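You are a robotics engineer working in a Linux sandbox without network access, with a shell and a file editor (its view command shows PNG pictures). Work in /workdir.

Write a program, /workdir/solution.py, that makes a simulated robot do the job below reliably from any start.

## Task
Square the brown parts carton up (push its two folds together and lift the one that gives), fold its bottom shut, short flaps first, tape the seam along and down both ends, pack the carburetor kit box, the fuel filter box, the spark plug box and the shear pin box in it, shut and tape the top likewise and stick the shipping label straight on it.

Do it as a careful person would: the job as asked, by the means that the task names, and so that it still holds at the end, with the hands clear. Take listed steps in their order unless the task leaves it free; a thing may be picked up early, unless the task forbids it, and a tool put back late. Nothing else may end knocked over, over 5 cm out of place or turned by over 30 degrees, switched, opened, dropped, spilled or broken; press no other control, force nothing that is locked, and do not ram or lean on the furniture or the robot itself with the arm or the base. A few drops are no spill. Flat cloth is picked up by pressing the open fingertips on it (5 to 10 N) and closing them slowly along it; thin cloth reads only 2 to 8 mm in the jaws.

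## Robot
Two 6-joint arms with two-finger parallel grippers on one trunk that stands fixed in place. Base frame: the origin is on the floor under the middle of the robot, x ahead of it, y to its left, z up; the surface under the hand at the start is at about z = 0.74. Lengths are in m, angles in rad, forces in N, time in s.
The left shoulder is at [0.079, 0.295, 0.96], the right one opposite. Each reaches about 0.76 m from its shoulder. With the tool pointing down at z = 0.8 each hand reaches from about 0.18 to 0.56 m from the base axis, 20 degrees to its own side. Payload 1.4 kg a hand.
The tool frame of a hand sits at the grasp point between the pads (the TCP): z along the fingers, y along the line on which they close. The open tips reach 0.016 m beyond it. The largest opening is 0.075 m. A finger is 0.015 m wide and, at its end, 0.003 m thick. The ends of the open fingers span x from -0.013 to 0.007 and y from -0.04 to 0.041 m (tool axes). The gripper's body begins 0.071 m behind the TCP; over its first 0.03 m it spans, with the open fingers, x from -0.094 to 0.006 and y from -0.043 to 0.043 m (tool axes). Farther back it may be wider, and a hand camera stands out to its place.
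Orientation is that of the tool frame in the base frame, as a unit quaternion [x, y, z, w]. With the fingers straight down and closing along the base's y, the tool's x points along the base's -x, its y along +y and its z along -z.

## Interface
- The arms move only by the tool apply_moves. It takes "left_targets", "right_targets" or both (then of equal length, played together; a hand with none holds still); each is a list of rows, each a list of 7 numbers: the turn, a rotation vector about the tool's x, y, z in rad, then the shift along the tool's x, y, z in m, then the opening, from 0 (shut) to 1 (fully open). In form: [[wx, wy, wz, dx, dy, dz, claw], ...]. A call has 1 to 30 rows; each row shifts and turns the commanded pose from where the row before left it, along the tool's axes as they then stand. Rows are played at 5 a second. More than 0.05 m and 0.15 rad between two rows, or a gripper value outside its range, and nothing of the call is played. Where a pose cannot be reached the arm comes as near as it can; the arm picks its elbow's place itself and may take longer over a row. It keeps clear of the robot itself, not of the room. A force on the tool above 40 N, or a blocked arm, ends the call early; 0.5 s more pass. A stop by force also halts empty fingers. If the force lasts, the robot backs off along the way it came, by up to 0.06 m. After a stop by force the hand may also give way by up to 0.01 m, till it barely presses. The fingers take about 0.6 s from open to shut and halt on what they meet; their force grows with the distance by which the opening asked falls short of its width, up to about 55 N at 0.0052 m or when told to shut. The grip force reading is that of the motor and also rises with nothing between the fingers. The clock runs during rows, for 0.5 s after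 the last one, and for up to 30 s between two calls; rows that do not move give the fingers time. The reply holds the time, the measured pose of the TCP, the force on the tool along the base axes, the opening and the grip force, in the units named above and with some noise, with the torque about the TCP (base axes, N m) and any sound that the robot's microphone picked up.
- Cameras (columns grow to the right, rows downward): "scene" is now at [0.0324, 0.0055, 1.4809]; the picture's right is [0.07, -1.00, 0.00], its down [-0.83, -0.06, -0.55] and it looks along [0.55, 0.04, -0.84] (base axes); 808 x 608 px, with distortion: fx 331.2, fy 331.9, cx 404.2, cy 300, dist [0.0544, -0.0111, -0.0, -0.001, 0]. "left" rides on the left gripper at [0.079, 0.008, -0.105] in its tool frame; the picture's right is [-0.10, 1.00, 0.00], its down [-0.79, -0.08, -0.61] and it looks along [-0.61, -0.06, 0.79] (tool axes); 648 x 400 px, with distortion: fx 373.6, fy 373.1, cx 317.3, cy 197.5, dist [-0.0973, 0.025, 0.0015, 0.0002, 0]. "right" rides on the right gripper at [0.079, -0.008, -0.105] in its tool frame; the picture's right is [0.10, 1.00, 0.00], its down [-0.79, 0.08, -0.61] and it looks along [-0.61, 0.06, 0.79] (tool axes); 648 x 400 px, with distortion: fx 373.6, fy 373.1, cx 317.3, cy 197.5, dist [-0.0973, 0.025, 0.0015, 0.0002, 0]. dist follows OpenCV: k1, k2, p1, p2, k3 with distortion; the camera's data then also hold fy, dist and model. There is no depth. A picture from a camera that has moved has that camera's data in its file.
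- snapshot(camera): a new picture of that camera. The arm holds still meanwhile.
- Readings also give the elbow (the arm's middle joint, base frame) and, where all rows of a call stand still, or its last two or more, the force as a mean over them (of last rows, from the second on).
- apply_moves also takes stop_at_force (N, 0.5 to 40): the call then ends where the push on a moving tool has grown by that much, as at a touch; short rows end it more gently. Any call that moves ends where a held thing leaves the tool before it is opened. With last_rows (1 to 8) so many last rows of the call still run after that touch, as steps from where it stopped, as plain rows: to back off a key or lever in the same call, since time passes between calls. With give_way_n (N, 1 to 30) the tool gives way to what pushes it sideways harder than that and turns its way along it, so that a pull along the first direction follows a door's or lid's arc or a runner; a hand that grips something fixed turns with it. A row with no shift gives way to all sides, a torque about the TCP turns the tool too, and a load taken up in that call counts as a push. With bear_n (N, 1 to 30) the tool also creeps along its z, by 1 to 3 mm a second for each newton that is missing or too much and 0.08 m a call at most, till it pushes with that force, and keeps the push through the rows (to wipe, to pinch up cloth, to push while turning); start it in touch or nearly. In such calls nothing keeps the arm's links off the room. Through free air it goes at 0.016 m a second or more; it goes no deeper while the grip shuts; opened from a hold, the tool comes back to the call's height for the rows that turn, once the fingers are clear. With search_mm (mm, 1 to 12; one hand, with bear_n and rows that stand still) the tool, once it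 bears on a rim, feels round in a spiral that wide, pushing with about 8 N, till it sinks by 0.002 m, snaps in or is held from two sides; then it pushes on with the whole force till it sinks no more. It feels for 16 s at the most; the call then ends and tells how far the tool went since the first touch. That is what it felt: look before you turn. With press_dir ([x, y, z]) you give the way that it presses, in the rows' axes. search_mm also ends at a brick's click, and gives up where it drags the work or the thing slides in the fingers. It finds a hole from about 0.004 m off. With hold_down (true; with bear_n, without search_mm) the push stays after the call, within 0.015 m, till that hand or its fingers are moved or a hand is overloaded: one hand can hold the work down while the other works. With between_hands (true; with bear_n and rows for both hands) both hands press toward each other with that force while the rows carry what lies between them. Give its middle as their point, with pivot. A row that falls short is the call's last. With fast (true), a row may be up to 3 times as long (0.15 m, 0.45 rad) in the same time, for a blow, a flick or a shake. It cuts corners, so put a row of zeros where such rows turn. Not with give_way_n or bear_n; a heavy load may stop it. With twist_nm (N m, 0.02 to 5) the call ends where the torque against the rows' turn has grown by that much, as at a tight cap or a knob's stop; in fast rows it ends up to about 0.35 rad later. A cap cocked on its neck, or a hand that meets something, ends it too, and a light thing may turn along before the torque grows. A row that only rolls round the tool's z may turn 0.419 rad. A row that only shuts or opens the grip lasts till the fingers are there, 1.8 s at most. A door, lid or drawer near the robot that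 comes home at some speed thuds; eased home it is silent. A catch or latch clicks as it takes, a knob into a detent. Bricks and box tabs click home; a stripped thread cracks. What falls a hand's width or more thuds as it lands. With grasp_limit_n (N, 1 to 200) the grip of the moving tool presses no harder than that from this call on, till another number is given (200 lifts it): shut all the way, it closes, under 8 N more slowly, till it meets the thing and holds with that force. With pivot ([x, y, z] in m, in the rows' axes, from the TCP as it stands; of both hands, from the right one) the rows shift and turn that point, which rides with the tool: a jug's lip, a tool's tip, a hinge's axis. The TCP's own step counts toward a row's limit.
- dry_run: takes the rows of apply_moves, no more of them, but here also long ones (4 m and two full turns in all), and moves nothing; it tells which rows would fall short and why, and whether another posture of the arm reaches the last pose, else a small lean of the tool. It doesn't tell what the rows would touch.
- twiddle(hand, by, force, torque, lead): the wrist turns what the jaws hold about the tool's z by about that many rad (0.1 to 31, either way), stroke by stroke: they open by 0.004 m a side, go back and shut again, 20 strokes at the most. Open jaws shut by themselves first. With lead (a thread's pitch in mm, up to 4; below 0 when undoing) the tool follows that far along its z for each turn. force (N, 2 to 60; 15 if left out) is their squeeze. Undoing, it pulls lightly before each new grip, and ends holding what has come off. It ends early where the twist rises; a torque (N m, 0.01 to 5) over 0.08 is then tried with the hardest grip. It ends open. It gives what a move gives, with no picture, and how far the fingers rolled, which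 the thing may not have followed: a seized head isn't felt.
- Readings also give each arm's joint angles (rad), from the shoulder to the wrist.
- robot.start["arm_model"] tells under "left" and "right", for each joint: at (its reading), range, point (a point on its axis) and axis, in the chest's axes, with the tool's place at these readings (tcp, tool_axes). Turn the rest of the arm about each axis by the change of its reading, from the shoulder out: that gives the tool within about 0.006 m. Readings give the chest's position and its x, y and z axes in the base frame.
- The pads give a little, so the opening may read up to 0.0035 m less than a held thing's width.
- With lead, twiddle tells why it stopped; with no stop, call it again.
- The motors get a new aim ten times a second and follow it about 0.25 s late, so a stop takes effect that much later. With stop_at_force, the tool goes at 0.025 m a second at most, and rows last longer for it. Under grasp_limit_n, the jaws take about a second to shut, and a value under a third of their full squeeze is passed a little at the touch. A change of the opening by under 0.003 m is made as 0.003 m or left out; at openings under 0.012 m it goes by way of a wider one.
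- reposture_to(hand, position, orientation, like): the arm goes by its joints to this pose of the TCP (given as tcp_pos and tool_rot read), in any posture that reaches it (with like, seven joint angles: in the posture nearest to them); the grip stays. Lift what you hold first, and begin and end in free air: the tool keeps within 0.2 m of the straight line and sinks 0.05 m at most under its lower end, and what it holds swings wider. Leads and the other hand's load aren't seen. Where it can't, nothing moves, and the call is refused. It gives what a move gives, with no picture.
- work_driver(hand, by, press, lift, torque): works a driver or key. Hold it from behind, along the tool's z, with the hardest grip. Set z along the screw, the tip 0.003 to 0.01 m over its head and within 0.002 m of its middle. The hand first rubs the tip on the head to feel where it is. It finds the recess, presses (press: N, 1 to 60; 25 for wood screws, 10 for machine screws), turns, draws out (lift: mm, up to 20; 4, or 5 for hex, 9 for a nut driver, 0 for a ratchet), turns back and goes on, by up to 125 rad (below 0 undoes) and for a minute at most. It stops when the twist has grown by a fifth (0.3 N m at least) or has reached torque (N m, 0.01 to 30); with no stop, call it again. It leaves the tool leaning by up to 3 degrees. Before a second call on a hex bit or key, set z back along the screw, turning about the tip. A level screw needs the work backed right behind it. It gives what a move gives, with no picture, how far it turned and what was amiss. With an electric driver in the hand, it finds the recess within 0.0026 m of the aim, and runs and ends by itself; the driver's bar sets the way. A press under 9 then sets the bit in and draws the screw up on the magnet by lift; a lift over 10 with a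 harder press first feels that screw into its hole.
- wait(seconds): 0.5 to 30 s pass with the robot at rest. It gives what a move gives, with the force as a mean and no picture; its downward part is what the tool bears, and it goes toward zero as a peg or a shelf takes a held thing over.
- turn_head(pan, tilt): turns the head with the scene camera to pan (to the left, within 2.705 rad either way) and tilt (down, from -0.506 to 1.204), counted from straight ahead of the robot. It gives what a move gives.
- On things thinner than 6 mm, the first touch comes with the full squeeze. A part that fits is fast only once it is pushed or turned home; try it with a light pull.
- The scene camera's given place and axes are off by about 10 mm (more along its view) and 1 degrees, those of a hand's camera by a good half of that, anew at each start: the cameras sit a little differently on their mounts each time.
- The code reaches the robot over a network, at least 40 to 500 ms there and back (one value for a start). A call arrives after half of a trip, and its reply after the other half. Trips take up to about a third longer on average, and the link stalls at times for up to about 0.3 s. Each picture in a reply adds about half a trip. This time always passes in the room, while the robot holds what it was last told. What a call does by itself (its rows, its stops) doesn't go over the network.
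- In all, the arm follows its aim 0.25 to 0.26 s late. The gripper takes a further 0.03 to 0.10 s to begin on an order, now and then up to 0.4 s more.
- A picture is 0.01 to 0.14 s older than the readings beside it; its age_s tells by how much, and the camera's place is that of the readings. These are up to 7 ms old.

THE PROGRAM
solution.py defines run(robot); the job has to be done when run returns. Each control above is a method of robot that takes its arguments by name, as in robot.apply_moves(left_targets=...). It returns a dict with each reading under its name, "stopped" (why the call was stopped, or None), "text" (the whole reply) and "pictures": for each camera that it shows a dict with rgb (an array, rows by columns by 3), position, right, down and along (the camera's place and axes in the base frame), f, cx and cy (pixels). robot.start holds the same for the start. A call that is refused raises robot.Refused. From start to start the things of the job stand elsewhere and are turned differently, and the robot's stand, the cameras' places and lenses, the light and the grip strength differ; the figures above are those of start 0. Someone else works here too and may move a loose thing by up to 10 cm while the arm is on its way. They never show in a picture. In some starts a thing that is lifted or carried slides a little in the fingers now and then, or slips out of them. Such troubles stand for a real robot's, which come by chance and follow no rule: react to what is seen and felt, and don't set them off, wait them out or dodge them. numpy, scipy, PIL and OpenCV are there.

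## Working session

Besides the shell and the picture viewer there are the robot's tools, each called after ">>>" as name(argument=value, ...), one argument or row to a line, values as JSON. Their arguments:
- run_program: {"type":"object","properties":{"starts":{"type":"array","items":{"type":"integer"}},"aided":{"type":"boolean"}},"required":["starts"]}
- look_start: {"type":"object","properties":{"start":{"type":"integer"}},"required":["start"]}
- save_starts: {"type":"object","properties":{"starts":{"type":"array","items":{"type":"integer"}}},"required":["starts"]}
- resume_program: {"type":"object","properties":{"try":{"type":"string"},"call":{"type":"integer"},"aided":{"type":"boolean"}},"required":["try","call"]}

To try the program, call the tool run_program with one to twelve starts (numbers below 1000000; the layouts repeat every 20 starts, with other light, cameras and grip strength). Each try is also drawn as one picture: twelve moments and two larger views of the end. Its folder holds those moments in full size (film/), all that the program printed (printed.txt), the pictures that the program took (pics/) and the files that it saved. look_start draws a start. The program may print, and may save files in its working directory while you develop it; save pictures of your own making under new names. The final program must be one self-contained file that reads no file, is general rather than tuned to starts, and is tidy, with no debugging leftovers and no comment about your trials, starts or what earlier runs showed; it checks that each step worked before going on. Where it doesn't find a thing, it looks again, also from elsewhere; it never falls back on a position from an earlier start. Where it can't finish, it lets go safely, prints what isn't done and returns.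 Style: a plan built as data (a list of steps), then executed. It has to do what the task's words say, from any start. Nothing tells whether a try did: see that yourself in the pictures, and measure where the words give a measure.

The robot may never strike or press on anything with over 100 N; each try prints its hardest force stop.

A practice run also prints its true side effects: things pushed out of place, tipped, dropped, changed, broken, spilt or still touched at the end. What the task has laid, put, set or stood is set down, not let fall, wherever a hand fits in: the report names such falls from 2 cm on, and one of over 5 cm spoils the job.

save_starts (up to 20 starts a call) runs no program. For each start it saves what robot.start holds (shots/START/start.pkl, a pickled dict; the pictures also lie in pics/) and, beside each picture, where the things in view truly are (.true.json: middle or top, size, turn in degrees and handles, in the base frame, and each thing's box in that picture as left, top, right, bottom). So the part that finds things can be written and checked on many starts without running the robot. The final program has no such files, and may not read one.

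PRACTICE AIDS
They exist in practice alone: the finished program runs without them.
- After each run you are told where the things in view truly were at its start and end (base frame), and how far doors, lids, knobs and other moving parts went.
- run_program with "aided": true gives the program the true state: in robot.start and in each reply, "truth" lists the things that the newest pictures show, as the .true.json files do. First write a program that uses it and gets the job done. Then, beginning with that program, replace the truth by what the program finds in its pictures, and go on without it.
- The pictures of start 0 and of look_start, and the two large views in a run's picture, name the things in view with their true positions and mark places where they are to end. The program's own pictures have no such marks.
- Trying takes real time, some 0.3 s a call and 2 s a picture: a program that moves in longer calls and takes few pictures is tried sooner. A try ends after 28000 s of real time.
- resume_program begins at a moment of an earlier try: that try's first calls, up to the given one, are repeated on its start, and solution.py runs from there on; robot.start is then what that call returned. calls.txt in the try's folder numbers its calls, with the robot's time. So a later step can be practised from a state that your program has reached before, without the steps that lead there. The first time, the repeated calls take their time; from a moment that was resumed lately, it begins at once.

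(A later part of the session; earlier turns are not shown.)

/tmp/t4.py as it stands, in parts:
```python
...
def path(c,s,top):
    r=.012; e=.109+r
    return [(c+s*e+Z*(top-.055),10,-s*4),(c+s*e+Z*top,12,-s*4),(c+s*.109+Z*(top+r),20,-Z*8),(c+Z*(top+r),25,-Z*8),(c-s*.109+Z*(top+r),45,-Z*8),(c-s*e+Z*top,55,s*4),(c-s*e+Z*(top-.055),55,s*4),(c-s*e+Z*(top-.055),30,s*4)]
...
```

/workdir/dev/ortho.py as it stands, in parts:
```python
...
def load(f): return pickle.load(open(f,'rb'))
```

```bash
cd /workdir; cat dev/lib.py
```

```text
import math,time,pickle,json,os
import numpy as np, cv2
from scipy.spatial.transform import Rotation as Rot
np.set_printoptions(precision=4,suppress=True,linewidth=170)
A=lambda *a: np.array(a,float)
X,Y,Z=np.eye(3)
rad=math.radians; deg=math.degrees
def unit(v): v=np.asarray(v,float); return v/np.linalg.norm(v)
def rot(v): return Rot.from_rotvec(v).as_matrix()
def rotvec(R): return Rot.from_matrix(R).as_rotvec()
def Rz(a): return rot(Z*a)
def frame(z,x):
    z=unit(z); x=unit(np.asarray(x,float)-z*np.dot(x,z)); return np.c_[x,np.cross(z,x),z]
DOWN=frame(-Z,-X)
LO=A(-2.583,-1.536,.035,-1.536,.035,-2.059); HI=A(3.019,2.059,3.054,1.536,3.107,2.059)
def _rx(a): c,s=math.cos(a),math.sin(a); return np.array([[1,0,0],[0,c,-s],[0,s,c]])
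def _ry(a): c,s=math.cos(a),math.sin(a); return np.array([[c,0,s],[0,1,0],[-s,0,c]])
def _rz(a): c,s=math.cos(a),math.sin(a); return np.array([[c,-s,0],[s,c,0],[0,0,1]])
T0=np.array([[0,0,1],[0,1,0],[-1,0,0.]])
def fk(side,q):
    """side +1 left, -1 right. returns tcp, R, joint points, axes"""
    R=_rz(-side*q[0]); p=A(.06,side*.3,.96); P=[p]; Ax=[-side*Z]
    p=p+R@A(.02,0,0); P.append(p); Ax.append(R[:,1]); R=R@_ry(q[1])
    p=p+R@A(0,0,.264); P.append(p); Ax.append(R[:,1]); R=R@_ry(q[2]-math.pi/2)
    p=p+R@A(.245,0,.06); P.append(p); Ax.append(R[:,1]); R=R@_ry(q[3])
    p=p+R@A(.074,0,0); P.append(p); Ax.append(side*R[:,2]); R=R@_rz(side*(q[4]-math.pi/2))
    P.append(p); Ax.append(-side*R[:,0]); R=R@_rx(-side*q[5])
    return p+R@A(.1663,0,-.044),R@T0,np.array(P),np.array(Ax)
def ik_all(side,p,R):
    """closed form; list of joint vectors (not limited)"""
    w=p-R@A(.044,0,.1663); d=w-A(.06,side*.3,.96); out=[]
    yaw=math.atan2(d[1],d[0]); r=math.hypot(d[0],d[1])-.02; h=d[2]
    M=_rz(-yaw)@R@T0.T
    psi=math.asin(max(-1,min(1,M[1,0]))); pitch=math.atan2(-M[2,0],M[0,0])
    for pitch in (pitch,):
        N=_rz(-psi)@_ry(-pitch)@M; roll=math.atan2(N[2,1],N[1,1])
        a=r-.074*math.cos(pitch); b=h+.074*math.sin(pitch)
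        L1=.264;L2=math.hypot(.245,.06);D=math.hypot(a,b)
        c=(D*D-L1*L1-L2*L2)/(2*L1*L2)
        if abs(c)>1: continue
        e=math.acos(c); q2=math.atan2(a,b)-math.atan2(L2*math.sin(e),L1+L2*math.cos(e))
        q3=e+math.atan2(.06,.245)
        q4=pitch-q2-(q3-math.pi/2); q4=(q4+math.pi)%(2*math.pi)-math.pi
        out.append(A(-side*yaw,q2,q3,q4,math.pi/2+side*psi,-side*roll))
    return out
def ik(side,p,R):
    s=ik_all(side,p,R); return s[0] if s else None
def margin(side,p,R):
    q=ik(side,p,R)
    if q is None: return -1.
    lo=LO.copy(); lo[2]=.3
    return float(min((q-lo).min(),(HI-q).min()))
class Hand:
    def __init__(s,name,side): s.name=name; s.side=side; s.grip=1.
class Bot:
    def __init__(s,robot):
        s.robot=robot; s.L=Hand('left',1); s.R=Hand('right',-1); s.n=0; s.truth={}
        s.logf=open('log.txt','a'); s.read(robot.start,True)
        for h in (s.L,s.R): h.grip=min(1.,h.open/.075) if h.force_grip<5 else 0.
        s.states={}
        if s.t>0:
            import glob
            best=None
            for f in sorted(glob.glob('/workdir/runs/*/state.pkl'))[::-1]:
                try: st=pickle.load(open(f,'rb'))
                except Exception: continue
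                for t,v in st.items():
                    d=abs(t-s.t)*.001+np.linalg.norm(v['p'][0]-s.L.p)+np.linalg.norm(v['p'][1]-s.R.p)
                    if best is None or d<best[0]-1e-9: best=(d,v,f,t)
            if best and best[0]<.004:
                for h,c in zip((s.L,s.R),best[1]['c']): h.cp,h.cR,h.grip=c
                s.mem=best[1].get('mem',{}); s.truth={**best[1].get('truth',{}),**s.truth}
                s.log('resumed',best[2],best[3],s.t,round(best[0],4))
            else: s.log('NO STATE FOUND')
    mem={}
    def keep(s):
        s.states[s.t]=dict(p=(s.L.p,s.R.p),c=[(h.cp,h.cR,h.grip) for h in (s.L,s.R)],mem=dict(s.mem),truth=dict(s.truth))
        pickle.dump(s.states,open('state.pkl','wb'))
    def log(s,*a): print(*a,file=s.logf,flush=True)
    def read(s,r,sync=False):
        s.last=r
        if r.get('truth'): s.truth.update({t['name'].replace('brown parts ',''):t for t in r['truth']})
        if 'left_tcp_pos' not in r: return r
        s.t=r['t']
        for h in (s.L,s.R):
            n=h.name; h.p=np.array(r[n+'_tcp_pos']); h.Rm=Rot.from_quat(r[n+'_tool_rot']).as_matrix()
            h.F=np.array(r[n+'_force']); h.T=np.array(r[n+'_ft_torque']); h.open=r[n+'_opening']; h.force_grip=r[n+'_grasp_force']
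            h.q=np.delete(r[n+'_joint angles'],2)
            if sync: h.cp,h.cR=h.p.copy(),h.Rm.copy()
        return r
    def extra(s,r):
        std=('t:','left_','right_','chest','head pan','left joints allow','right joints allow','stops so far','stopped in')
        return ' | '.join(l for l in r['text'].split('\n') if not l.startswith(std))
    def path(s,h,wps,step,turn,n_min=None):
        p,R,g=h.cp,h.cR,h.grip; segs=[]
        for w in wps:
            p1=p if w[0] is None else np.asarray(w[0],float); R1=R if len(w)<2 or w[1] is None else w[1]; g1=g if len(w)<3 or w[2] is None else w[2]
            n=max(1,math.ceil(np.linalg.norm(p1-p)/step-1e-6),math.ceil(np.linalg.norm(rotvec(R.T@R1))/turn-1e-6))
            segs.append([p,R,p1,R1,g1,n]); p,R,g=p1,R1,g1
        return segs
    def move(s,L=None,R=None,step=.03,turn=.12,tag='',**kw):
        """L,R: lists of (p,R,grip) waypoints."""
        job={h:s.path(h,w,step,turn) for h,w in ((s.L,L),(s.R,R)) if w}
        if len(job)==2 and len(job[s.L])==len(job[s.R]):
            for a,b in zip(job[s.L],job[s.R]): a[5]=b[5]=max(a[5],b[5])
        poses={}
        for h,segs in job.items():
            poses[h]=[]
            for p,Ra,p1,R1,g,n in segs:
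                w=rotvec(Ra.T@R1)
                poses[h]+=[(p+(p1-p)*k/n,Ra@rot(w*k/n),g) for k in range(1,n+1)]
        N=max(len(v) for v in poses.values())
        for v in poses.values(): v+=[v[-1]]*(N-len(v))
        for i in range(0,N,30):
            args={}
            for h,v in poses.items():
                rows=[]
                for p,Rr,g in v[i:i+30]:
                    rows.append([*rotvec(h.cR.T@Rr),*(h.cR.T@(p-h.cp)),float(g)]); h.cp,h.cR,h.grip=p,Rr,g
                args[h.name+'_targets']=[[float(x) for x in r] for r in rows]
            r=s.read(s.robot.apply_moves(**args,**kw)); s.n+=1
            s.report(tag,poses.keys(),r)
            for h in poses:
                if r['stopped'] or any(k.startswith(h.name+' hand out of reach') for k in r) or any(k in kw for k in('bear_n','give_way_n')): h.cp,h.cR=h.p.copy(),h.Rm.copy()
            s.keep()
            if r['stopped'] or any('hand out of reach' in k for k in r): break
        return r
    def report(s,tag,hands,r):
        I=lambda v:','.join(str(int(round(x))) for x in v)
        s.log(f'#{s.n} {tag}',*[f'{h.name[0].upper()} {I(h.p*1e3)} e{I((h.p-h.cp)*1e3)} F{I(h.F)} o{h.open*1e3:.0f}' for h in hands],(r['stopped'] or '')[:90],s.extra(r)[:200],'|',s.cstr())
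    def go(s,h,p=None,R=None,g=None,**kw):
        return s.move(**{'L' if h is s.L else 'R':[(p,R,g)]},**kw)
    def via(s,h,wps,**kw): return s.move(**{'L' if h is s.L else 'R':wps},**kw)
    def repost(s,h,p,R,tag=''):
        q=ik(h.side,p,R); kw={} if q is None else dict(like=[float(x) for x in np.insert(q,2,0)])
        r=s.read(s.robot.reposture_to(hand=h.name,position=[float(x) for x in p],orientation=[float(x) for x in Rot.from_matrix(R).as_quat()],**kw)); s.n+=1
        h.cp,h.cR=np.array(p,float),R; s.report('repost '+tag,[h],r); s.keep(); return r
    def wait(s,t=.5):
        r=s.read(s.robot.wait(seconds=t)); s.n+=1; s.report('wait',[s.L,s.R],r); s.keep(); return r
    def head(s,pan,tilt): s.n+=1; return s.read(s.robot.turn_head(pan=pan,tilt=tilt))
    def snap(s,cam='scene',tag=''):
        r=s.read(s.robot.snapshot(camera=cam)); s.n+=1; pic=r['pictures'][cam]
        s.log(f'#{s.n} snap {cam} {tag}',s.cstr()); s.keep()
        pickle.dump(dict(pic=pic,truth=r.get('truth'),L=(s.L.p,s.L.Rm,s.L.q,s.L.open),R=(s.R.p,s.R.Rm,s.R.q,s.R.open)),open(f'snap_{s.n:03d}_{cam}_{tag}.pkl','wb'))
        return pic
    def cstr(s):
        out=[]
        for t in s.last.get('truth') or []:
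            n=t['name']
            if n=='brown parts carton': out.append(f"C{[round(x*1e3) for x in t['centre']]}y{t['yaw']:.0f}t{t['tilt']}".replace(' ',''))
            elif 'now' in t and abs(t['now'])>1.5 and 'back wall' not in n: out.append(f"{''.join(w[0] for w in n.split()[3:])}{t['now']:.{int(abs(t['now'])<10)}f}")
        return ' '.join(sorted(out))
CAM={1:A(.079,.008,-.105),-1:A(.079,-.008,-.105)}
def look_pose(side,target,dist,along,up_hint):
    """tool pose that puts the camera at dist from the target, looking along 'along'"""
    al=unit(A(-.61,-.06*side,.79)); dn=unit(A(-.79,-.08*side,-.61))
    Ct=frame(al,dn); Cw=frame(along,up_hint); R=Cw@Ct.T
    return np.asarray(target)-unit(along)*dist-R@CAM[side],R
def project(pic,P):
    P=np.atleast_2d(P)-pic['position']; x=P@pic['right'];y=P@pic['down'];z=P@pic['along']
    x=x/z;y=y/z;k1,k2,p1,p2,k3=pic['dist'];r2=x*x+y*y;f=1+k1*r2+k2*r2*r2+k3*r2**3
    return np.c_[pic['cx']+pic['f']*(x*f+2*p1*x*y+p2*(r2+2*x*x)),pic['cy']+pic['fy']*(y*f+p1*(r2+2*y*y)+2*p2*x*y)]
def rays(pic,uv):
    K=np.array([[pic['f'],0,pic['cx']],[0,pic['fy'],pic['cy']],[0,0,1]])
    n=cv2.undistortPoints(np.asarray(uv,float).reshape(-1,1,2),K,np.array(pic['dist'],float)).reshape(-1,2)
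    return n[:,:1]*pic['right']+n[:,1:]*pic['down']+pic['along']
def on_plane(pic,uv,z):
    d=rays(pic,uv); return pic['position']+d*((z-pic['position'][2])/d[:,2:])

def tipto(P,R): return np.asarray(P)-R[:,2]*.016
def tip(h): return h.p+h.Rm[:,2]*.016
KJ=A(80,80,80,10,10,10)
def jac(side,q,point=None):
    p,R,P,Ax=fk(side,q); pt=p if point is None else point
    return np.vstack([np.cross(Ax,pt-P).T,Ax.T])
def loaded(side,p,R,F,at=None,M=(0,0,0)):
    """command pose under which the hand rests at (p,R) while it exerts force F at point 'at' (default: tip)"""
    q=ik(side,p,R); at=p+R[:,2]*.016 if at is None else at
    dq=jac(side,q,at).T@np.r_[F,M]/KJ
    return fk(side,q+dq)[:2]
def felt(h,at=None):
    q=ik(h.side,h.p,h.Rm); tau=(ik(h.side,h.cp,h.cR)-q)*KJ
    w=1/A(.4,1,.8,.08,.08,.06); J=jac(h.side,q,tip(h) if at is None else at)[:3]
    return np.linalg.lstsq(J.T*w[:,None],tau*w,rcond=None)[0]
def aim(head,tilt,x):
    """tool pointing 'tilt' deg from straight down toward heading 'head' deg, tool x as near to x as it can be"""
    h,t=rad(head),rad(tilt)
    return frame(A(math.sin(t)*math.cos(h),math.sin(t)*math.sin(h),-math.cos(t)),x)
TIP=A(0,0,.016)
def press(h,P,R,F,g=None,pt=TIP):
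    """waypoint: tool point pt rests at P, pushing with F"""
    return (*loaded(h.side,P-R@pt,R,np.asarray(F,float),at=P),g)
def at(P,R,g=None,pt=TIP): return (P-R@pt,R,g)
def where(h,pt=TIP): return h.p+h.Rm@pt
def blade(head,tilt,n,xs):
    """tool z by heading and tilt, closing direction as near to n as it can be, x on the side of xs"""
    z=aim(head,tilt,X+.3*Y)[:,2]; x=np.cross(n,z); return frame(z,x*np.sign(x@xs))
def cframe(b):
    t=b.truth['carton']; c=A(*t['centre']); C=Rz(rad(t['yaw']+90)); c[2]=.74
    return C,lambda bb,a,z: c+C@A(bb,a,z)
def sweep(b,h,pt,R,H,e0,e1,r,goal,Fr,Ft,lead=12,g=None,other=None,tag='sw',step=.01,n=14):
    """closed-loop arc about H; other(F) gives the other hand's waypoint"""
    for i in range(n):
        d=where(h,pt)-H; ph=deg(math.atan2(d@e1,d@e0))
        if ph>goal-2: return True
        if i and ph-last<.4*lead: Ft=min(Ft+1,14)
        last=ph
        a=rad(min(ph+lead,goal+2)); m=(a+rad(ph))/2
        er=lambda a:math.cos(a)*e0+math.sin(a)*e1
        F=Ft*er(m+math.pi/2)-Fr*er(m)
        job={h.name[0].upper():[press(h,H+r*er(a),R,F,g,pt)]}
        if other: job['R' if h is b.L else 'L']=[other(F)]
        b.move(**job,step=step,tag=tag)
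        d=where(h,pt)-H; b.log('    felt',felt(h,where(h,pt)).round(1),Ft,round(deg(math.atan2(d@e1,d@e0))),round(math.hypot(d@e0,d@e1)*1e3))
    return False
```

```bash
cd /workdir; cat dev/geo.py dev/opt.py dev/stages.py; cat solution.py; cat dev/see dev/last
```

```text
import sys; sys.path.insert(0,'/workdir/dev')
from lib import *
def _line(a,b,r,n): return [(*(A(*a)+(A(*b)-A(*a))*k/max(1,n-1)),r) for k in range(n)]
def hand_balls(o):
    B=[]
    for s in (-1,1):
        for z in (.0145,.008,0,-.01,-.02,-.032,-.045,-.056):
            th=.003+(.016-z)*.33; r=min(th,.024)/2
            x0=np.interp(-z,[-.016,.02,.035,.045,.06],[-.005,-.04,-.06,-.094,-.094])
            n=max(2,int((.006-x0)/max(.006,r*1.5)))
            B+=_line((x0+r,s*(o/2+r),z),(.006-r,s*(o/2+r),z),r,n)
    nf=len(B)
    for y in (-.03,0,.03): B+=_line((-.08,y,-.085),(-.008,y,-.085),.016,4)
    B+=_line((-.044,0,-.11),(-.044,0,-.166),.031,3)
    B+=_line((.01,0,-.105),(.07,0,-.125),.009,4)+[(.088,0,-.12,.018)]
    return np.array(B),nf
_H={}
def balls(side,p,R,o=0.):
    """spheres (x,y,z,r) of a whole arm, or None; second value: number that belong to the fingers"""
    q=ik(side,p,R)
    if q is None: return None,0
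    key=round(o,3)
    if key not in _H: _H[key]=hand_balls(o)
    H,nf=_H[key]; _,_,P,Ax=fk(side,q)
    B=[np.c_[p+H[:,:3]@R.T,H[:,3]]]
    up=side*Ax[4]; f=unit(P[4]-P[3])
    B.append(np.array(_line(P[4]-up*.0,P[4]+up*.055,.032,3)+_line(P[3],P[4]+up*.04,.032,3)))
    n=np.cross(Ax[2],unit(P[3]-P[2]))
    B.append(np.array(_line(P[3],P[2]-n*.055,.036,8)+_line(P[2],P[1],.042,7)+[(*P[0]-Z*.06,.05)]))
    return np.vstack(B),nf
def gap(Ba,Bb): return float((np.linalg.norm(Ba[:,None,:3]-Bb[None,:,:3],axis=2)-Ba[:,None,3]-Bb[None,:,3]).min())
def box_gap(B,c,Rm,half):
    d=np.abs((B[:,:3]-c)@Rm)-half
    return float((np.linalg.norm(np.maximum(d,0),axis=1)+np.minimum(d.max(1),0)-B[:,3]).min())
PLATE=(A(0,0,.835),np.eye(3),A(.16,.44,.015))
def plate_gap(B): return box_gap(B[:-8],*PLATE)
def carton(c,C,al=2,flaps={}):
    """boards as name:(centre,R,half). C columns: b (toward top), a (left), up; c = middle of the front wall's outer face"""
    t=.0037; al=rad(al); u=A(0,-math.cos(al),math.sin(al)); out={}
    p0=A(0,.105,t); p1=A(0,-.105,t); p2=p1+.15*u; p3=p0+.15*u
    for n,(a,b,h) in dict(front=(p0,p1,.053),right=(p1,p2,.049),back=(p2,p3,.053),left=(p3,p0,.049)).items():
        d=unit(b-a); nrm=np.cross(d,X)*-1; m=(a+b)/2; l=np.linalg.norm(b-a)/2
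        out[n]=(m+nrm*t/2,np.c_[X,d,np.cross(X,d)],A(h,l,t/2))
        for e,s in (('b',-1),('t',1)):
            f=rad(flaps.get(n[0]+e,0)); v=s*X*math.cos(f)-nrm*math.sin(f); w=nrm*math.cos(f)+s*X*math.sin(f)
            out[n[0]+e]=(m+s*X*h+v*.0375+w*t/2,np.c_[v,d,np.cross(v,d)],A(.0375,l-.003,t/2))
    return {k:(c+C@m,C@Rm,h) for k,(m,Rm,h) in out.items()}
def check(Lp=None,Rp=None,things={},oL=0,oR=0,show=.012):
    out=[];Bs={}
    for n,side,w,o in (('L',1,Lp,oL),('R',-1,Rp,oR)):
        if w is None: continue
        B,nf=balls(side,w[0],w[1],o)
        if B is None: out.append(n+' UNREACH'); continue
        Bs[n]=B
        s=f'{n} m{margin(side,w[0],w[1]):.2f} pl{plate_gap(B)*1e3:.0f} tb{((B[nf:,2]-B[nf:,3]).min()-.74)*1e3:.0f}'
        for k,bx in things.items():
            g,gf=box_gap(B[nf:],*bx),box_gap(B[:nf],*bx)
            if g<show: s+=f' {k}:{g*1e3:.0f}'
            if gf<show/3: s+=f' {k}(f):{gf*1e3:.0f}'
        out.append(s)
    if len(Bs)==2: out.append(f"LR{gap(Bs['L'],Bs['R'])*1e3:.0f}")
    return ' | '.join(out)
def draw(Lp=None,Rp=None,things={},oL=0,oR=0,views=((180,89),(200,25),(-90,10)),size=330,span=.8,mid=(.35,0,.88)):
    ims=[]
    for az,el in views:
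        e=A(math.cos(rad(az))*math.cos(rad(el)),math.sin(rad(az))*math.cos(rad(el)),math.sin(rad(el))); r=unit(np.cross(Z,e)); u=np.cross(e,r); k=size/span
        px=lambda P:np.c_[size/2+k*((P-mid)@r),size/2-k*((P-mid)@u)].astype(np.int32)
        items=[]
        for side,w,o,col in ((1,Lp,oL,(90,140,255)),(-1,Rp,oR,(255,120,100))):
            if w is None: continue
            B,nf=balls(side,w[0],w[1],o)
            if B is not None: items+=[(b[:3]@e,'c',b,col) for b in B]
        for n,(c,Rm,h) in {**things,'plate':PLATE}.items():
            for ax in range(3):
                i,j=(ax+1)%3,(ax+2)%3; s=np.sign(Rm[:,ax]@e)
                P=np.array([c+Rm[:,ax]*h[ax]*s+Rm[:,i]*h[i]*a+Rm[:,j]*h[j]*b for a,b in((-1,-1),(1,-1),(1,1),(-1,1))])
                sh=.6+.4*abs(Rm[:,ax]@unit(A(.3,.5,.8))); col=(120,120,120) if n=='plate' else (220,170,100)
                items.append((P.mean(0)@e-(1 if n=='plate' and el>30 else 0),'p',P,tuple(int(x*sh) for x in col)))
        im=np.full((size,size,3),245,np.uint8)
        cv2.polylines(im,[px(np.array([[.2,-.5,.74],[.7,-.5,.74],[.7,.5,.74],[.2,.5,.74]]))],True,(150,150,150))
        for _,t,g,col in sorted(items,key=lambda x:x[0]):
            if t=='c': c=tuple(px(g[None,:3])[0].tolist()); cv2.circle(im,c,max(1,int(g[3]*k)),col,-1); cv2.circle(im,c,max(1,int(g[3]*k)),tuple(int(x*.7) for x in col),1)
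            else: cv2.fillPoly(im,[px(g)],col); cv2.polylines(im,[px(g)],True,(60,40,0))
        ims.append(im)
    return np.hstack(ims)
def sheet(rows,f='/workdir/pics/a.png',cols=1):
    while len(rows)%cols: rows=rows+[rows[0]*0]
    cv2.imwrite(f,np.vstack([np.hstack(rows[i:i+cols]) for i in range(0,len(rows),cols)])[...,::-1])
ROLLER=A(.229,-.037,0)
def gun_grip(tau,u=None):
    """tool pose in the gun's frame"""
    t=rad(tau); R=frame(A(math.sin(t),0,-math.cos(t)),-X)
    u=np.interp(tau,[0,15,30,45],[-.003,.015,.032,.042]) if u is None else u
    return A(u,0,-.022)-R[:,2]*.016+(A(math.tan(t)*.0,0,0)),R
def gun_frame(sig,gam):
    g=rad(gam); f=Rz(rad(sig))@X; u=f*math.sin(g)-Z*math.cos(g); v=f*math.cos(g)+Z*math.sin(g)
    return np.c_[u,v,np.cross(u,v)]
def gun_tool(P,G,grip): return P+G@(grip[0]-ROLLER),G@grip[1]
def gun_grip2(tau,u=.05):
    t=rad(tau); R=frame(A(math.sin(t),0,-math.cos(t)),X)
    return A(u,0,-.022)-R[:,2]*.016,R
GCOM=A(.11,.01,0); GW=4.5
def gun_wp(P,G,grip,F=(0,0,0),w=GW):
    p,R=gun_tool(P,G,grip); com=P+G@(GCOM-ROLLER)
    return (*loaded(-1,p,R,np.asarray(F,float)+Z*w,at=P,M=np.cross(com-P,Z*w)),0)
def gun_now(h,grip):
    G=h.Rm@grip[1].T; return h.p-G@(grip[0]-ROLLER),G

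T=.0037
def back_frame_tool(H,B,beta,s=.095,d=.032):
    """tool pinching the back bottom flap. H: bottom end of hinge p3; B: columns b,a,n of the back wall; s: distance from p3"""
    be=rad(beta); z=B[:,0]*math.cos(be)-B[:,2]*math.sin(be); R=frame(z,-B[:,1])
    return H-B[:,1]*s-z*(.075-d+.016),R
def held(H,B,al,beta):
    """boards of the carton whose back wall is at H,B"""
    a=rad(al); p3=A(-.053,.105-.15*math.cos(a),T+.15*math.sin(a))
    return carton(H-B@p3,B,al,{'bb':-beta})
def corners(boards):
    return np.array([c+Rm@(h*A(i,j,0)) for c,Rm,h in boards.values() for i in(-1,1) for j in(-1,1)])
def twist(u,be,push=0.):
    I=lambda a,b:a+(b-a)*u
    B0=Rz(rad(I(5,50)))@rot(Y*rad(90-I(82,56)))@rot(X*rad(-I(12,16))); H=A(I(.33,.45),I(-.06,-.01),I(.96,1.09)+.4*u*(1-u))
    B=B0@rot(X*rad(176*u)); RL=aim(I(-62,-68),I(46,66),-Z+.01*X)@Rz(rad(-45))
    return at(H+B0@A(.035,.105,.005-push),RL,0),(*back_frame_tool(H,B,be),0),H,B,B0
def slerp(Ra,Rb,t): return Ra@rot(rotvec(Ra.T@Rb)*t)
def stand_pose(c,sig,z=.74):
    """H,B of the back wall for a tube standing bottom up at c with seam heading sig"""
    a=Rz(rad(sig))@X; B=np.c_[-Z,a,np.cross(-Z,a)]
    return A(c[0],c[1],z+.181)+B[:,2]*.075+a*.105,B
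from geo import *
from scipy.optimize import minimize
def standing(c,sig,up='b',flaps={},z0=.74):
    """boards of a square carton standing at c; flaps: near/far (short), back/front (long) angles of the upper flaps"""
    s=Rz(rad(sig))@X; n=np.cross(Z,s); zc=z0+(.128 if up=='b' else .0567)
    C=np.c_[-Z,s,-n]; fl={'rb':flaps.get('near',0),'lb':flaps.get('far',0),'bb':flaps.get('back',0),'fb':flaps.get('front',0)}
    bd=carton(A(c[0],c[1],zc)+n*(.075+T),C,90,fl)
    if up!='b': bd={k:v for k,v in bd.items() if k[-1]!='t' or k in('front','left','right')}
    return bd,A(c[0],c[1],zc),s,n
def soft(s,k=6): s=np.array(s); m=s.min(); return -m+np.log(np.exp(-k*(s-m)).sum())/k
def solve(f,v0,bounds,it=40):
    lo,hi=np.array(bounds,float).T
    r=minimize(lambda w:soft(f(lo+(hi-lo)*w)),(np.array(v0)-lo)/(hi-lo),bounds=[(0,1)]*len(lo),method='L-BFGS-B',options=dict(maxiter=it,eps=1e-3))
    return lo+(hi-lo)*r.x,-r.fun
def tool(h,t,r):
    """heading, tilt, roll (0: camera below/behind)"""
    return Rz(rad(h))@rot(Y*rad(-t))@DOWN@Rz(rad(r))
class HL: side=1
class HR: side=-1
from opt import *
class Abort(Exception): pass
def ok(b):
    r=b.last
    if r.get('stopped') or any('hand out of reach' in k for k in r): raise Abort()
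def raise_flap(b):
    L,R=b.L,b.R; C,W=cframe(b)
    RL=C@aim(-100,42,-X); RR=C@blade(15,28,A(.906,0,.42),-Y)
    pt=A(0,-.0375*np.sign(RR[0,1]),.016); a0=-.15; P=W(.02,-.14,0)
    b.move(R=[at(W(-.15,-.25,.1),RR,1,pt),at(W(-.15,-.25,.1),RR,1,pt),at(W(-.16,a0,.03),RR,1,pt)],L=[at(P+A(0,.03,.1),RL,0),at(P+Z*.03,RL),at(P+Z*.03,RL)]); ok(b)
    b.move(R=[at(W(-.16,a0,-.012),RR,1,pt),at(W(-.16,a0,-.010),RR,1,pt)],L=[at(P+Z*.003,RL),press(L,P+Z*.012,RL,(0,0,-18))],step=.01,tag='down'); ok(b)
    z0=where(R,pt)[2]-.74; PL=tip(L)
    b.move(R=[at(W(-.135,a0,z0-.005),RR,1,pt),press(R,W(-.135,a0,z0),RR,C@A(6,0,-3),1,pt)],L=[press(L,PL,RL,(0,0,-18)),press(L,PL,RL,C@A(-4,0,-18))],step=.006,tag='slide'); ok(b)
    b0=(C.T@(where(R,pt)-W(0,0,0)))[0]; H=W(b0+.075,a0,z0)
    sweep(b,R,pt,RR,H,-C[:,0],Z,.075,72,4,7,lead=12,g=1,other=lambda F:press(L,PL,RL,A(-.6*F[0],-.6*F[1],-18)))
    b.move(R=[at(W(-.11,a0,.06),RR,1,pt),at(W(-.15,a0,.05),RR,1,pt)],L=[press(L,PL,RL,(0,0,-10)),at(PL+Z*.01,RL)],step=.015); ok(b)
    b.via(L,[at(W(0,.06,.15),RL)]); b.snap('scene')
def pinch(b):
    L,R=b.L,b.R; C,W=cframe(b)
    H=W(-.053,-.045,.009); p,Rm=back_frame_tool(H,C,46)
    b.via(R,[(p-Rm[:,2]*.055,Rm,.85)]); ok(b); b.snap('right')
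    b.via(R,[(p,Rm,.85)],step=.01); ok(b); b.snap('right')
    b.via(R,[(p,Rm,0)]); ok(b); b.snap('right')
def open_up(b,be=36):
    L,R=b.L,b.R
    Lp,Rp,H,B,B0=twist(0,be,-.05)
    b.move(L=[(Lp[0]+A(0,.08,.03),Lp[1],0),Lp],R=[(R.cp+Z*.08,R.cR,0),Rp]); ok(b); b.snap('scene')
    for us in ((0,.1,.2,.3),(.4,.5,.6),(.7,.8,.9),(1,),):
        tw=[twist(u,be,.015*u) for u in us]
        b.move(L=[t[0] for t in tw],R=[t[1] for t in tw],step=.02,tag='twist'); ok(b); b.snap('scene')
    t=twist(1,be,.04); b.move(L=[t[0]],R=[t[1]],step=.01,tag='twist'); ok(b); b.snap('scene')
def let_go(b,be=36):
    Lp,Rp,H,B,B0=twist(1,be)
    b.via(b.L,[at(H+B0@rot(X*rad(k))@A(.035,.105,.005),Lp[1],0) for k in (20,40)]+[(Lp[0]+A(-.03,.15,.15),Lp[1],0)],step=.02); ok(b); b.snap('scene')
def stand(b,be=25):
    L,R=b.L,b.R
    Lp,Rp,H,B,B0=twist(1,36); H1,B1=stand_pose((.40,.0),-35,.77)
    b.via(R,[(*back_frame_tool(H+(H1-H)*t,slerp(B,B1,t),36+(be-36)*t),0) for t in (.25,.5,.75,1)]); ok(b); b.snap('scene')
    H1,B1=stand_pose((.40,.0),-35,.735)
    b.via(R,[(*back_frame_tool(H1,B1,be),0)],step=.01); ok(b); b.snap('scene')
def sframe(b):
    """standing carton from truth: centre of the walls, seam direction s (to far right), n (to far left)"""
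    t=b.truth['carton']; f=A(*t['centre']); s=Rz(rad(t['yaw']))@X; s*=np.sign(s[0]); n=np.cross(Z,s)
    c=(f+A(*b.truth['carton back wall']['centre']))/2
    return c,s,n
def stand2(b,c,sig,be=35):
    L,R=b.L,b.R
    Lp,Rp,H,B,B0=twist(1,36); H1,B1=stand_pose(c,sig,.775)
    b.via(R,[(*back_frame_tool(H+(H1-H)*t,slerp(B,B1,t),36+(be-36)*t),0) for t in (.25,.5,.75,1)]); ok(b)
    H1,B1=stand_pose(c,sig,.735)
    b.via(R,[(*back_frame_tool(H1,B1,be),0)],step=.01); ok(b)
    H=H1+(R.p-R.cp)
    b.via(R,[(*loaded(-1,*back_frame_tool(H,B1,k),A(0,0,-5)),0) for k in (be,25,15,5)],step=.01); ok(b); b.snap('scene')
    p,Rm=R.p,R.Rm
    b.via(R,[(p,Rm,0),(p,Rm,.8),(p,Rm,.8),(p+Z*.03,Rm@rot(X*0),.8),(p+A(-.01,-.06,.06),aim(40,25,-X),.8)],step=.015); ok(b); b.snap('scene')
def lean(s,t,x): return frame(-Z*math.cos(rad(t))+s*math.sin(rad(t)),x)
def arcs(b,arms,goals,Ft=5,tag='arc'):
    """arms: (hand,H,inward,r,Rfun); goals: list of angle tuples"""
    job={}
    for i,(h,H,s,r,Rf) in enumerate(arms):
        job[h.name[0].upper()]=[press(h,H+r*(Z*math.cos(rad(g[i]))+s*math.sin(rad(g[i]))),Rf(g[i]),Ft*(s*math.cos(rad(g[i]))-Z*math.sin(rad(g[i]))),0) for g in goals]
    b.move(**job,step=.012,tag=tag); ok(b)
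def long_flaps(b,upto=(0,15,30,45,60,75,90)):
    L,R=b.L,b.R; c,s,n=sframe(b)
    if s[1]>0 and s[0]<.5: s,n=-s,-n
    HL=c+n*.083+Z*.053-s*.03; HR=c-n*.083+Z*.053-s*.03
    fL=lambda a:tool(-97,np.interp(a,[0,90],[56,44]),np.interp(a,[0,90],[-7,-42]))
    fR=lambda a:tool(np.interp(a,[0,90],[35,70]),np.interp(a,[0,90],[43,40]),np.interp(a,[0,90],[-3,-50]))
    arms=[(L,HL,-n,.052,fL),(R,HR,n,.052,fR)]
    b.move(L=[at(HL+n*.03+Z*.125,fL(0),0),at(HL+n*.03+Z*.05,fL(0),0)],R=[at(HR-n*.055+Z*.11,fR(0),0),at(HR-n*.05+Z*.045,fR(0),0)]); ok(b); b.snap('scene')
    arcs(b,arms,[(0,-10)],2)
    for a in upto[1:]: arcs(b,arms,[(a,a)],6)
    b.snap('scene')
import sys; sys.path.insert(0,'/workdir/dev')
from stages import *
def run(robot):
    b=Bot(robot); L,R=b.L,b.R
    try:
        c,s,n=sframe(b); s*=-np.sign(s[1]); n=np.cross(Z,s); c=c-n*.02
        HL=c-s*.108+Z*.049; HR=c+s*.108+Z*.049
        f=lambda d:(lambda a:lean(d,np.interp(a,[0,90,150],[35,22,3]),-n))
        fR=lambda g:aim(np.interp(g,[0,90],[80,95]),np.interp(g,[0,90],[40,28]),-X)
        arms=[(L,HL,s,.05,f(s)),(R,HR,-s,.05,fR)]
        for g in (100,108,116,124):
            arcs(b,arms,[(90,g)],6)
            if b.truth['carton left bottom flap']['now']>118: break
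        b.move(L=[at(HL+s*.04+Z*.05,f(s)(60)),at(HL+s*.03+Z*.11,f(s)(0))],R=[at(HR-s*.04+Z*.05,fR(60)),at(HR-s*.02+Z*.11,fR(0))],step=.02); ok(b); b.snap('scene')
        long_flaps(b)
    except Abort: b.snap('scene')
#!/bin/bash
# see [loglines] [cols] [scale] : tail of the last log, montage of the pictures taken after the resume
D=$(/workdir/dev/last); grep -v felt $D/log.txt | cut -c1-190 | tail -${1:-20}
N=$(grep -c ' snap ' $D/log.txt); [ -n "$4" ] && N=$4
python3 /workdir/dev/mont.py /workdir/pics/a.png ${2:-4} ${3:-0.5} - $(ls $D/pics/*.png | sort -V | tail -$N)
#!/bin/bash
ls -d /workdir/runs/*/ | sort -V | tail -${1:-1} | head -1 | sed 's:/$::'
```

View /workdir/start0/pics/000_scene.png

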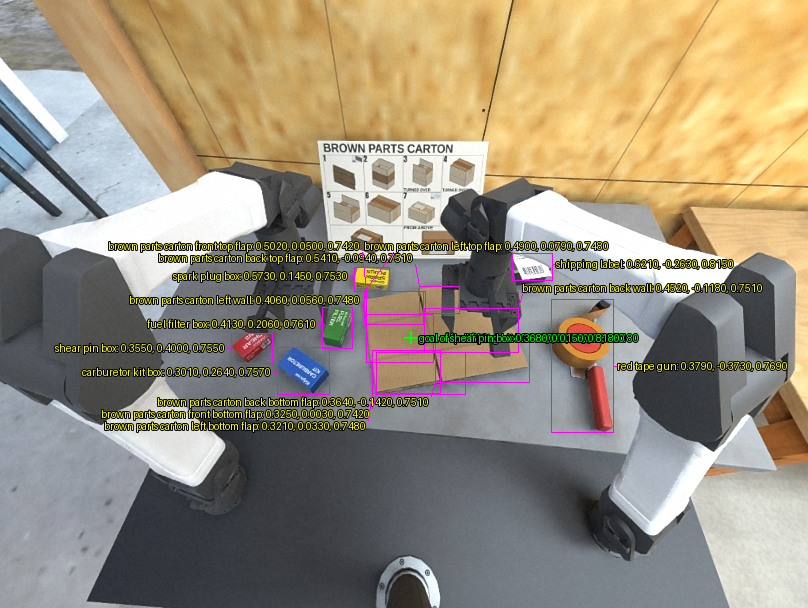

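```bash
cd /workdir; ls runs | tail -15; ls runs/038_start8 runs/038_start8/film; cat runs/028_start8/solution.py; cat runs/029_start8/solution.py; python3 -c "
import json
d=json.load(open('shots/8/pics/000_scene.true.json')) if __import__('os').path.exists('shots/8/pics/000_scene.true.json') else None
for t in d['things']: print({k:v for k,v in t.items() if k!='box'})
"
```

```text
024_start8
025_start8
026_start8
027_start8
028_start8
029_start8
030_start8
031_start8
032_start8
033_start8
034_start8
035_start8
036_start8
037_start8
038_start8
runs/038_start8:
calls.txt
film
film.png
log.txt
pics
printed.txt
snap_004_scene_.pkl
snap_006_scene_.pkl
snap_014_scene_.pkl
solution.py
state.pkl

runs/038_start8/film:
00_50s.png
01_56s.png
02_63s.png
03_75s.png
04_80s.png
05_87s.png
06_92s.png
07_94s.png
08_98s.png
09_109s.png
10_111s.png
11_111s.png
import sys; sys.path.insert(0,'/workdir/dev')
from geo import *
def gun(b):
    t=b.truth['red tape gun']; G=Rz(rad(t['yaw'])); return A(*t['handles'][0]),G
def run(robot):
    b=Bot(robot); L,R=b.L,b.R
    C,W=cframe(b)
    b.move(L=[(A(.35,.25,.95),DOWN,0)],R=[(A(.30,-.12,.95),DOWN,1)]); b.head(-.6,1.0); b.snap('scene')
    if 'red tape gun' not in b.truth:
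        b.go(R,A(.3,-.42,.95),DOWN); b.snap('right')
    o,G=gun(b); b.log(b.truth['red tape gun'])
    gp,gR=gun_grip(0); P=o+G@gp; RG=G@gR
    b.via(R,[(P+Z*.12,RG,.8),(P+Z*.04,RG,.8)]); b.snap('right')
    b.via(R,[(P,RG,.8),(P,RG,.8)],step=.012); b.via(R,[(P,RG,0)]*3,tag='grip'); b.snap('right')
    b.via(R,[(P+Z*.04,RG,0)],step=.012,tag='lift'); b.wait(1)
    c=o+G@A(.1244,.024,0); c2=A(min(c[0],.42),c[1],c[2]); G2=Rz(rad(-90)); o2=c2-G2@A(.1244,.024,0)
    b.via(R,[((o+o2)/2+Z*.04,Rz(rad(-45))@gR,0),(o2+G2@gp+Z*.04,G2@gR,0)],tag='turn')
    b.via(R,[(o2+G2@gp,G2@gR,0)],step=.008,tag='set'); b.via(R,[(None,None,.8)]*3+[(o2+G2@gp+Z*.12,G2@gR,.8)])
    b.via(R,[(A(.3,-.15,.93),DOWN,.8)]); b.snap('scene'); b.log(b.truth['red tape gun'],o2)
    b.mem['gun']=(o2,G2); b.keep()
import sys; sys.path.insert(0,'/workdir/dev')
from geo import *
def run(robot):
    b=Bot(robot); L,R=b.L,b.R
    C,W=cframe(b); t=b.truth['red tape gun']; G=Rz(rad(t['yaw'])); o=A(*t['handles'][0])
    g=gun_grip2(20); P=o+G@g[0]; RG=G@g[1]; b.head(0,1.0)
    b.via(R,[(P-RG[:,2]*.1,RG,.8),(P-RG[:,2]*.04,RG,.8)]); b.snap('right')
    b.via(R,[(P,RG,.8),(P,RG,.8)],step=.012); b.via(R,[(P,RG,0)]*3,tag='grip'); b.snap('right')
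    P0=o+G@ROLLER
    def rep():
        P,G=gun_now(R,g); b.log('    roller',(P*1e3).round(),'u',G[:,0].round(2),'w',G[:,2].round(2))
    b.via(R,[gun_wp(P0+Z*.02,G,g),gun_wp(P0+Z*.08,G,g)],step=.015,tag='lift'); rep(); b.snap('scene'); b.log(b.truth['red tape gun'])
    f=Rz(rad(-30))@X; S=W(.07,-.2,.011+.012)
    b.via(R,[gun_wp(A(.42,-.4,.92),gun_frame(-90,70),g),gun_wp(A(.45,-.25,.86),gun_frame(-60,30),g),gun_wp(S+Z*.04,gun_frame(-30,20),g)],tag='up'); rep()
    RL=aim(-90,40,-X); PL=W(.07,-.02,.012)
    b.via(L,[at(PL+A(0,.1,.1),RL),at(PL+Z*.02,RL)]); b.via(L,[at(PL,RL),press(L,PL,RL,(0,0,-18))],step=.01)
    b.snap('scene'); b.log(b.truth['red tape gun'])
    G=gun_frame(-30,20)
    b.via(R,[gun_wp(S,G,g),gun_wp(S,G,g,(0,0,-8))],step=.008,tag='touch'); rep(); b.snap('scene')
    for k in (.03,.06,.09,.13):
        b.via(R,[gun_wp(S-f*k,G,g,A(0,0,-8)-f*2)],step=.01,tag='pull'); rep()
    b.snap('scene')
    E=S-f*.13
    for gam in (0,-20,-35,-50,-60):
        b.via(R,[gun_wp(E,gun_frame(-30,gam),g,A(0,0,-5))],step=.015,tag=f'cut{gam}'); rep()
    b.snap('scene')
    b.via(R,[gun_wp(E+Z*.06,gun_frame(-30,-50),g)],step=.01,tag='off'); rep(); b.snap('scene')
{'name': 'brown parts carton', 'centre': [0.43, 0.015, 0.742], 'size': [0.21, 0.106, 0.004], 'yaw': -90.0, 'tilt': 0, 'foot_top_z': [0.74, 0.743]}
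{'name': 'carburetor kit box', 'centre': [0.516, 0.378, 0.757], 'size': [0.1, 0.054, 0.034], 'yaw': -5.0, 'tilt': 0, 'foot_top_z': [0.74, 0.774]}
{'name': 'brown parts carton inside', 'top': [0.383, 0.015, 0.818], 'size': [0.198, 0.138], 'yaw': -90.0}
{'name': 'fuel filter box', 'centre': [0.53, 0.284, 0.761], 'size': [0.085, 0.042, 0.042], 'yaw': -42.0, 'tilt': 0, 'foot_top_z': [0.74, 0.782]}
{'name': 'spark plug box', 'centre': [0.313, 0.286, 0.753], 'size': [0.088, 0.05, 0.026], 'yaw': 172.0, 'tilt': 0, 'foot_top_z': [0.74, 0.766]}
{'name': 'shear pin box', 'centre': [0.327, 0.404, 0.755], 'size': [0.07, 0.045, 0.03], 'yaw': -26.0, 'tilt': 0, 'foot_top_z': [0.74, 0.77]}
{'name': 'shipping label', 'centre': [0.6, -0.305, 0.815], 'size': [0.076, 0.114, 0.0], 'yaw': -90.0, 'tilt': 0, 'foot_top_z': [0.814, 0.816]}
{'name': 'brown parts carton back bottom flap', 'centre': [0.339, -0.135, 0.751], 'handles': [[0.309, -0.169, 0.751]], 'moves': 'turns', 'axis': [0.0, -1.0, 0.0], 'pivot': [0.377, -0.135, 0.751], 'now': 0.0, 'shut_open': [90.0, 0.0]}
{'name': 'brown parts carton front bottom flap', 'centre': [0.339, 0.015, 0.742], 'handles': [[0.309, 0.049, 0.742]], 'moves': 'turns', 'axis': [0.0, 1.0, 0.0], 'pivot': [0.377, 0.015, 0.742], 'now': 0.0, 'shut_open': [90.0, 0.0]}
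{'name': 'brown parts carton left bottom flap', 'centre': [0.343, 0.045, 0.748], 'handles': [[0.313, 0.021, 0.749]], 'moves': 'turns', 'axis': [0.0, -1.0, 0.03], 'pivot': [0.381, 0.045, 0.748], 'now': 0.0, 'shut_open': [90.0, 0.0]}
{'name': 'brown parts carton back wall', 'centre': [0.43, -0.135, 0.751], 'moves': 'turns', 'axis': [-1.0, 0.0, 0.0], 'pivot': [0.43, -0.24, 0.749], 'now': 178.0, 'shut_open': [90.0, 0.0]}
{'name': 'brown parts carton left wall', 'centre': [0.43, 0.045, 0.748], 'moves': 'turns', 'axis': [-1.0, 0.0, 0.0], 'pivot': [0.43, -0.03, 0.749], 'now': 2.0, 'shut_open': [90.0, 0.0]}
{'name': 'brown parts carton left top flap', 'centre': [0.517, 0.045, 0.748], 'handles': [[0.547, 0.045, 0.748]], 'moves': 'turns', 'axis': [0.0, 1.0, -0.03], 'pivot': [0.479, 0.045, 0.748], 'now': 0.0, 'shut_open': [90.0, 0.0]}
{'name': 'brown parts carton back top flap', 'centre': [0.521, -0.135, 0.751], 'handles': [[0.551, -0.135, 0.751]], 'moves': 'turns', 'axis': [0.0, 1.0, 0.0], 'pivot': [0.483, -0.135, 0.751], 'now': 0.0, 'shut_open': [90.0, 0.0]}
{'name': 'brown parts carton front top flap', 'centre': [0.521, 0.015, 0.742], 'handles': [[0.551, 0.015, 0.742]], 'moves': 'turns', 'axis': [0.0, -1.0, 0.0], 'pivot': [0.483, 0.015, 0.742], 'now': 0.0, 'shut_open': [90.0, 0.0]}
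```

```bash
cd /workdir; cat runs/037_start8/solution.py; cat runs/036_start8/solution.py; grep -v felt runs/037_start8/log.txt | cut -c1-200 | tail -22
```

```text
import sys; sys.path.insert(0,'/workdir/dev')
from stages import *
def run(robot):
    b=Bot(robot); L,R=b.L,b.R
    try:
        b.go(b.L,A(.30,.28,1.08),aim(-50,45,-X),0); stand2(b,(.37,-.03),-65)
        c,s,n=sframe(b); s*=-np.sign(s[1]); n=np.cross(Z,s); c=c-n*.02
        HL=c-s*.108+Z*.049; HR=c+s*.108+Z*.049
        f=lambda d:(lambda a:lean(d,np.interp(a,[0,90,150],[35,22,3]),-n))
        fR=lambda g:aim(np.interp(g,[0,90],[80,95]),np.interp(g,[0,90],[40,28]),-X)
        arms=[(L,HL,s,.05,f(s)),(R,HR,-s,.05,fR)]
        b.move(L=[at(HL-s*.05+Z*.11,f(s)(0),0),at(HL-s*.03+Z*.05,f(s)(0),0)],R=[at(HR+s*.05+Z*.1,aim(60,40,-X),0),at(HR+s*.035+Z*.05,fR(0),0)]); ok(b)
        arcs(b,arms,[(0,0)],2); arcs(b,arms,[(a,a) for a in (10,20,30,45)]); arcs(b,arms,[(a,a) for a in (60,75,90)]); b.snap('scene')
        for g in (120,145,170):
            arcs(b,arms,[(90+(g-90)*k,90) for k in (.33,.66,1)],7); b.snap('left')
            arcs(b,arms,[(100,90),(80,90),(50,90)],2)
            arcs(b,arms,[(90,90)],4)
        b.snap('scene')
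    except Abort: b.snap('scene')
import sys; sys.path.insert(0,'/workdir/dev')
from stages import *
def run(robot):
    b=Bot(robot); L,R=b.L,b.R
    try:
        c,s,n=sframe(b); H=c-s*.105+Z*.049+n*.015
        RL=frame(-Z*math.cos(.45)+s*math.sin(.45),-s); RV=frame(-Z+s*.05,-s)
        b.via(R,[press(R,tip(R),R.Rm,(0,0,-4),0)])
        b.via(L,[at(H-s*.05+Z*.1,RL,0),at(H-s*.03+Z*.055,RL,0),at(H+Z*.055,RL,0)]); ok(b)
        sweep(b,L,TIP,RL,H,Z,s,.055,70,0,5,lead=20,g=0,n=6); b.snap('scene')
        for goal in (100,125,150,175):
            sweep(b,L,TIP,RV,H,Z,s,.055,goal,0,5,lead=20,g=0,n=4); b.snap('left')
            b.via(L,[at(H+s*.055+Z*.0,RV),at(H+s*.045+Z*.06,RL)],step=.02); ok(b); b.snap('scene')
            b.via(L,[at(H+s*.055+Z*.0,RV)],step=.02); ok(b)
    except Abort: b.snap('scene')
#4  R 304,-74,979 e2,4,4 F-5,-2,-2 o3   | C[441,-10,869]y118t90 bbf-2.1 lw87 rw87
#5 snap scene  C[441,-10,869]y118t90 bbf-2.1 lw87 rw87
#6  R 295,-133,1040 e1,0,1 F3,3,4 o60   | C[443,-9,869]y118t90 bbf-16 lw86 rw86
#7 snap scene  C[443,-9,869]y118t90 bbf-16 lw86 rw86
#8  L 288,74,986 e2,-6,5 F0,1,1 o0 R 421,-190,982 e0,-2,2 F-6,1,-2 o0   | C[443,-9,869]y118t90 bbf-16 lw86 rw86
#9 arc L 303,47,987 e-4,1,-1 F-3,3,-2 o0 R 404,-154,981 e5,-4,-2 F5,-1,1 o0   | C[444,-10,869]y118t90 bbf-16 lbf3.7 lw86 rbf3.5 rw86
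#10 arc L 318,18,972 e-6,2,9 F-3,5,3 o0 R 390,-127,969 e11,-9,9 F-1,-4,2 o0   | C[446,-13,869]y118t90 bbf-16 lbf39 lw86 rbf48 rw86
#11 arc L 322,6,950 e5,-12,35 F-4,6,10 o0 R 384,-111,944 e1,6,27 F-1,-2,8 o0   | C[445,-13,869]y118t90 bbf-18 fbf-3.7 lbf72 lw86 rbf82 rw86
#12 snap scene  C[445,-13,869]y118t90 bbf-18 fbf-3.7 lbf72 lw86 rbf82 rw86
#13 arc L 316,18,902 e14,-23,17 F-2,1,1 o0 R 383,-111,933 e0,10,21 F-2,0,5 o0   | C[445,-11,869]y117t90 bbf-18 fbf-2.2 lbf88 lw88 rbf154 rw88
#14 snap left  C[445,-11,869]y117t90 bbf-18 fbf-2.2 lbf88 lw88 rbf154 rw88
#15 arc L 324,12,962 e2,-4,0 F0,-1,-1 o0 R 383,-110,934 e-1,3,7 F-1,0,2 o0   | C[445,-11,869]y117t90 bbf-18 lbf88 lw88 rbf81 rw88
#16 arc L 322,11,931 e3,-5,13 F-3,3,3 o0 R 383,-110,933 e-1,6,13 F0,1,4 o0   | C[445,-11,869]y117t90 bbf-18 fbf-2.3 lbf89 lw88 rbf116 rw88
#17 arc L 313,24,896 e22,-35,18 F1,-2,4 o0 R 383,-110,930 e0,10,19 F-1,1,5 o0   | C[445,-11,869]y117t90 bbf-18 fbf-1.7 lbf91 lw87 rbf166 rw87
#18 snap left  C[445,-11,869]y117t90 bbf-18 fbf-1.7 lbf91 lw87 rbf166 rw87
#19 arc L 324,12,962 e3,-4,0 F3,-3,1 o0 R 383,-109,932 e-1,3,5 F1,1,1 o0   | C[445,-11,869]y117t90 bbf-18 lbf91 lw87 rbf94 rw87
#20 arc L 323,12,929 e4,-4,11 F-4,5,2 o0 R 383,-110,931 e0,6,11 F-1,1,3 o0   | C[446,-11,869]y117t90 bbf-18 fbf-1.9 lbf91 lw87 rbf120 rw87
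#21 arc L 300,42,888 e23,-37,11 F8,-9,4 o0 R 378,-107,930 e-5,14,19 F-3,3,3 o0   | C[433,6,869]y116t90 bbf-18 lbf91 lw87 rbf168 rw88
#22 snap left  C[433,6,869]y116t90 bbf-18 lbf91 lw87 rbf168 rw88
#23 arc L 325,10,963 e4,-6,1 F5,-4,2 o0 R 378,-106,934 e-6,7,8 F1,2,3 o0   | C[434,6,869]y116t90 bbf-18 lbf86 lw88 rbf96 rw88
#24 arc L 323,11,925 e3,-5,7 F-5,4,-2 o0 R 378,-106,934 e-5,9,14 F1,1,4 o0   | C[435,7,869]y115t90 bbf-18 fbf-1.6 lbf85 lw88 rbf112 rw88
#25 snap scene  C[435,7,869]y115t90 bbf-18 fbf-1.6 lbf85 lw88 rbf112 rw88
```

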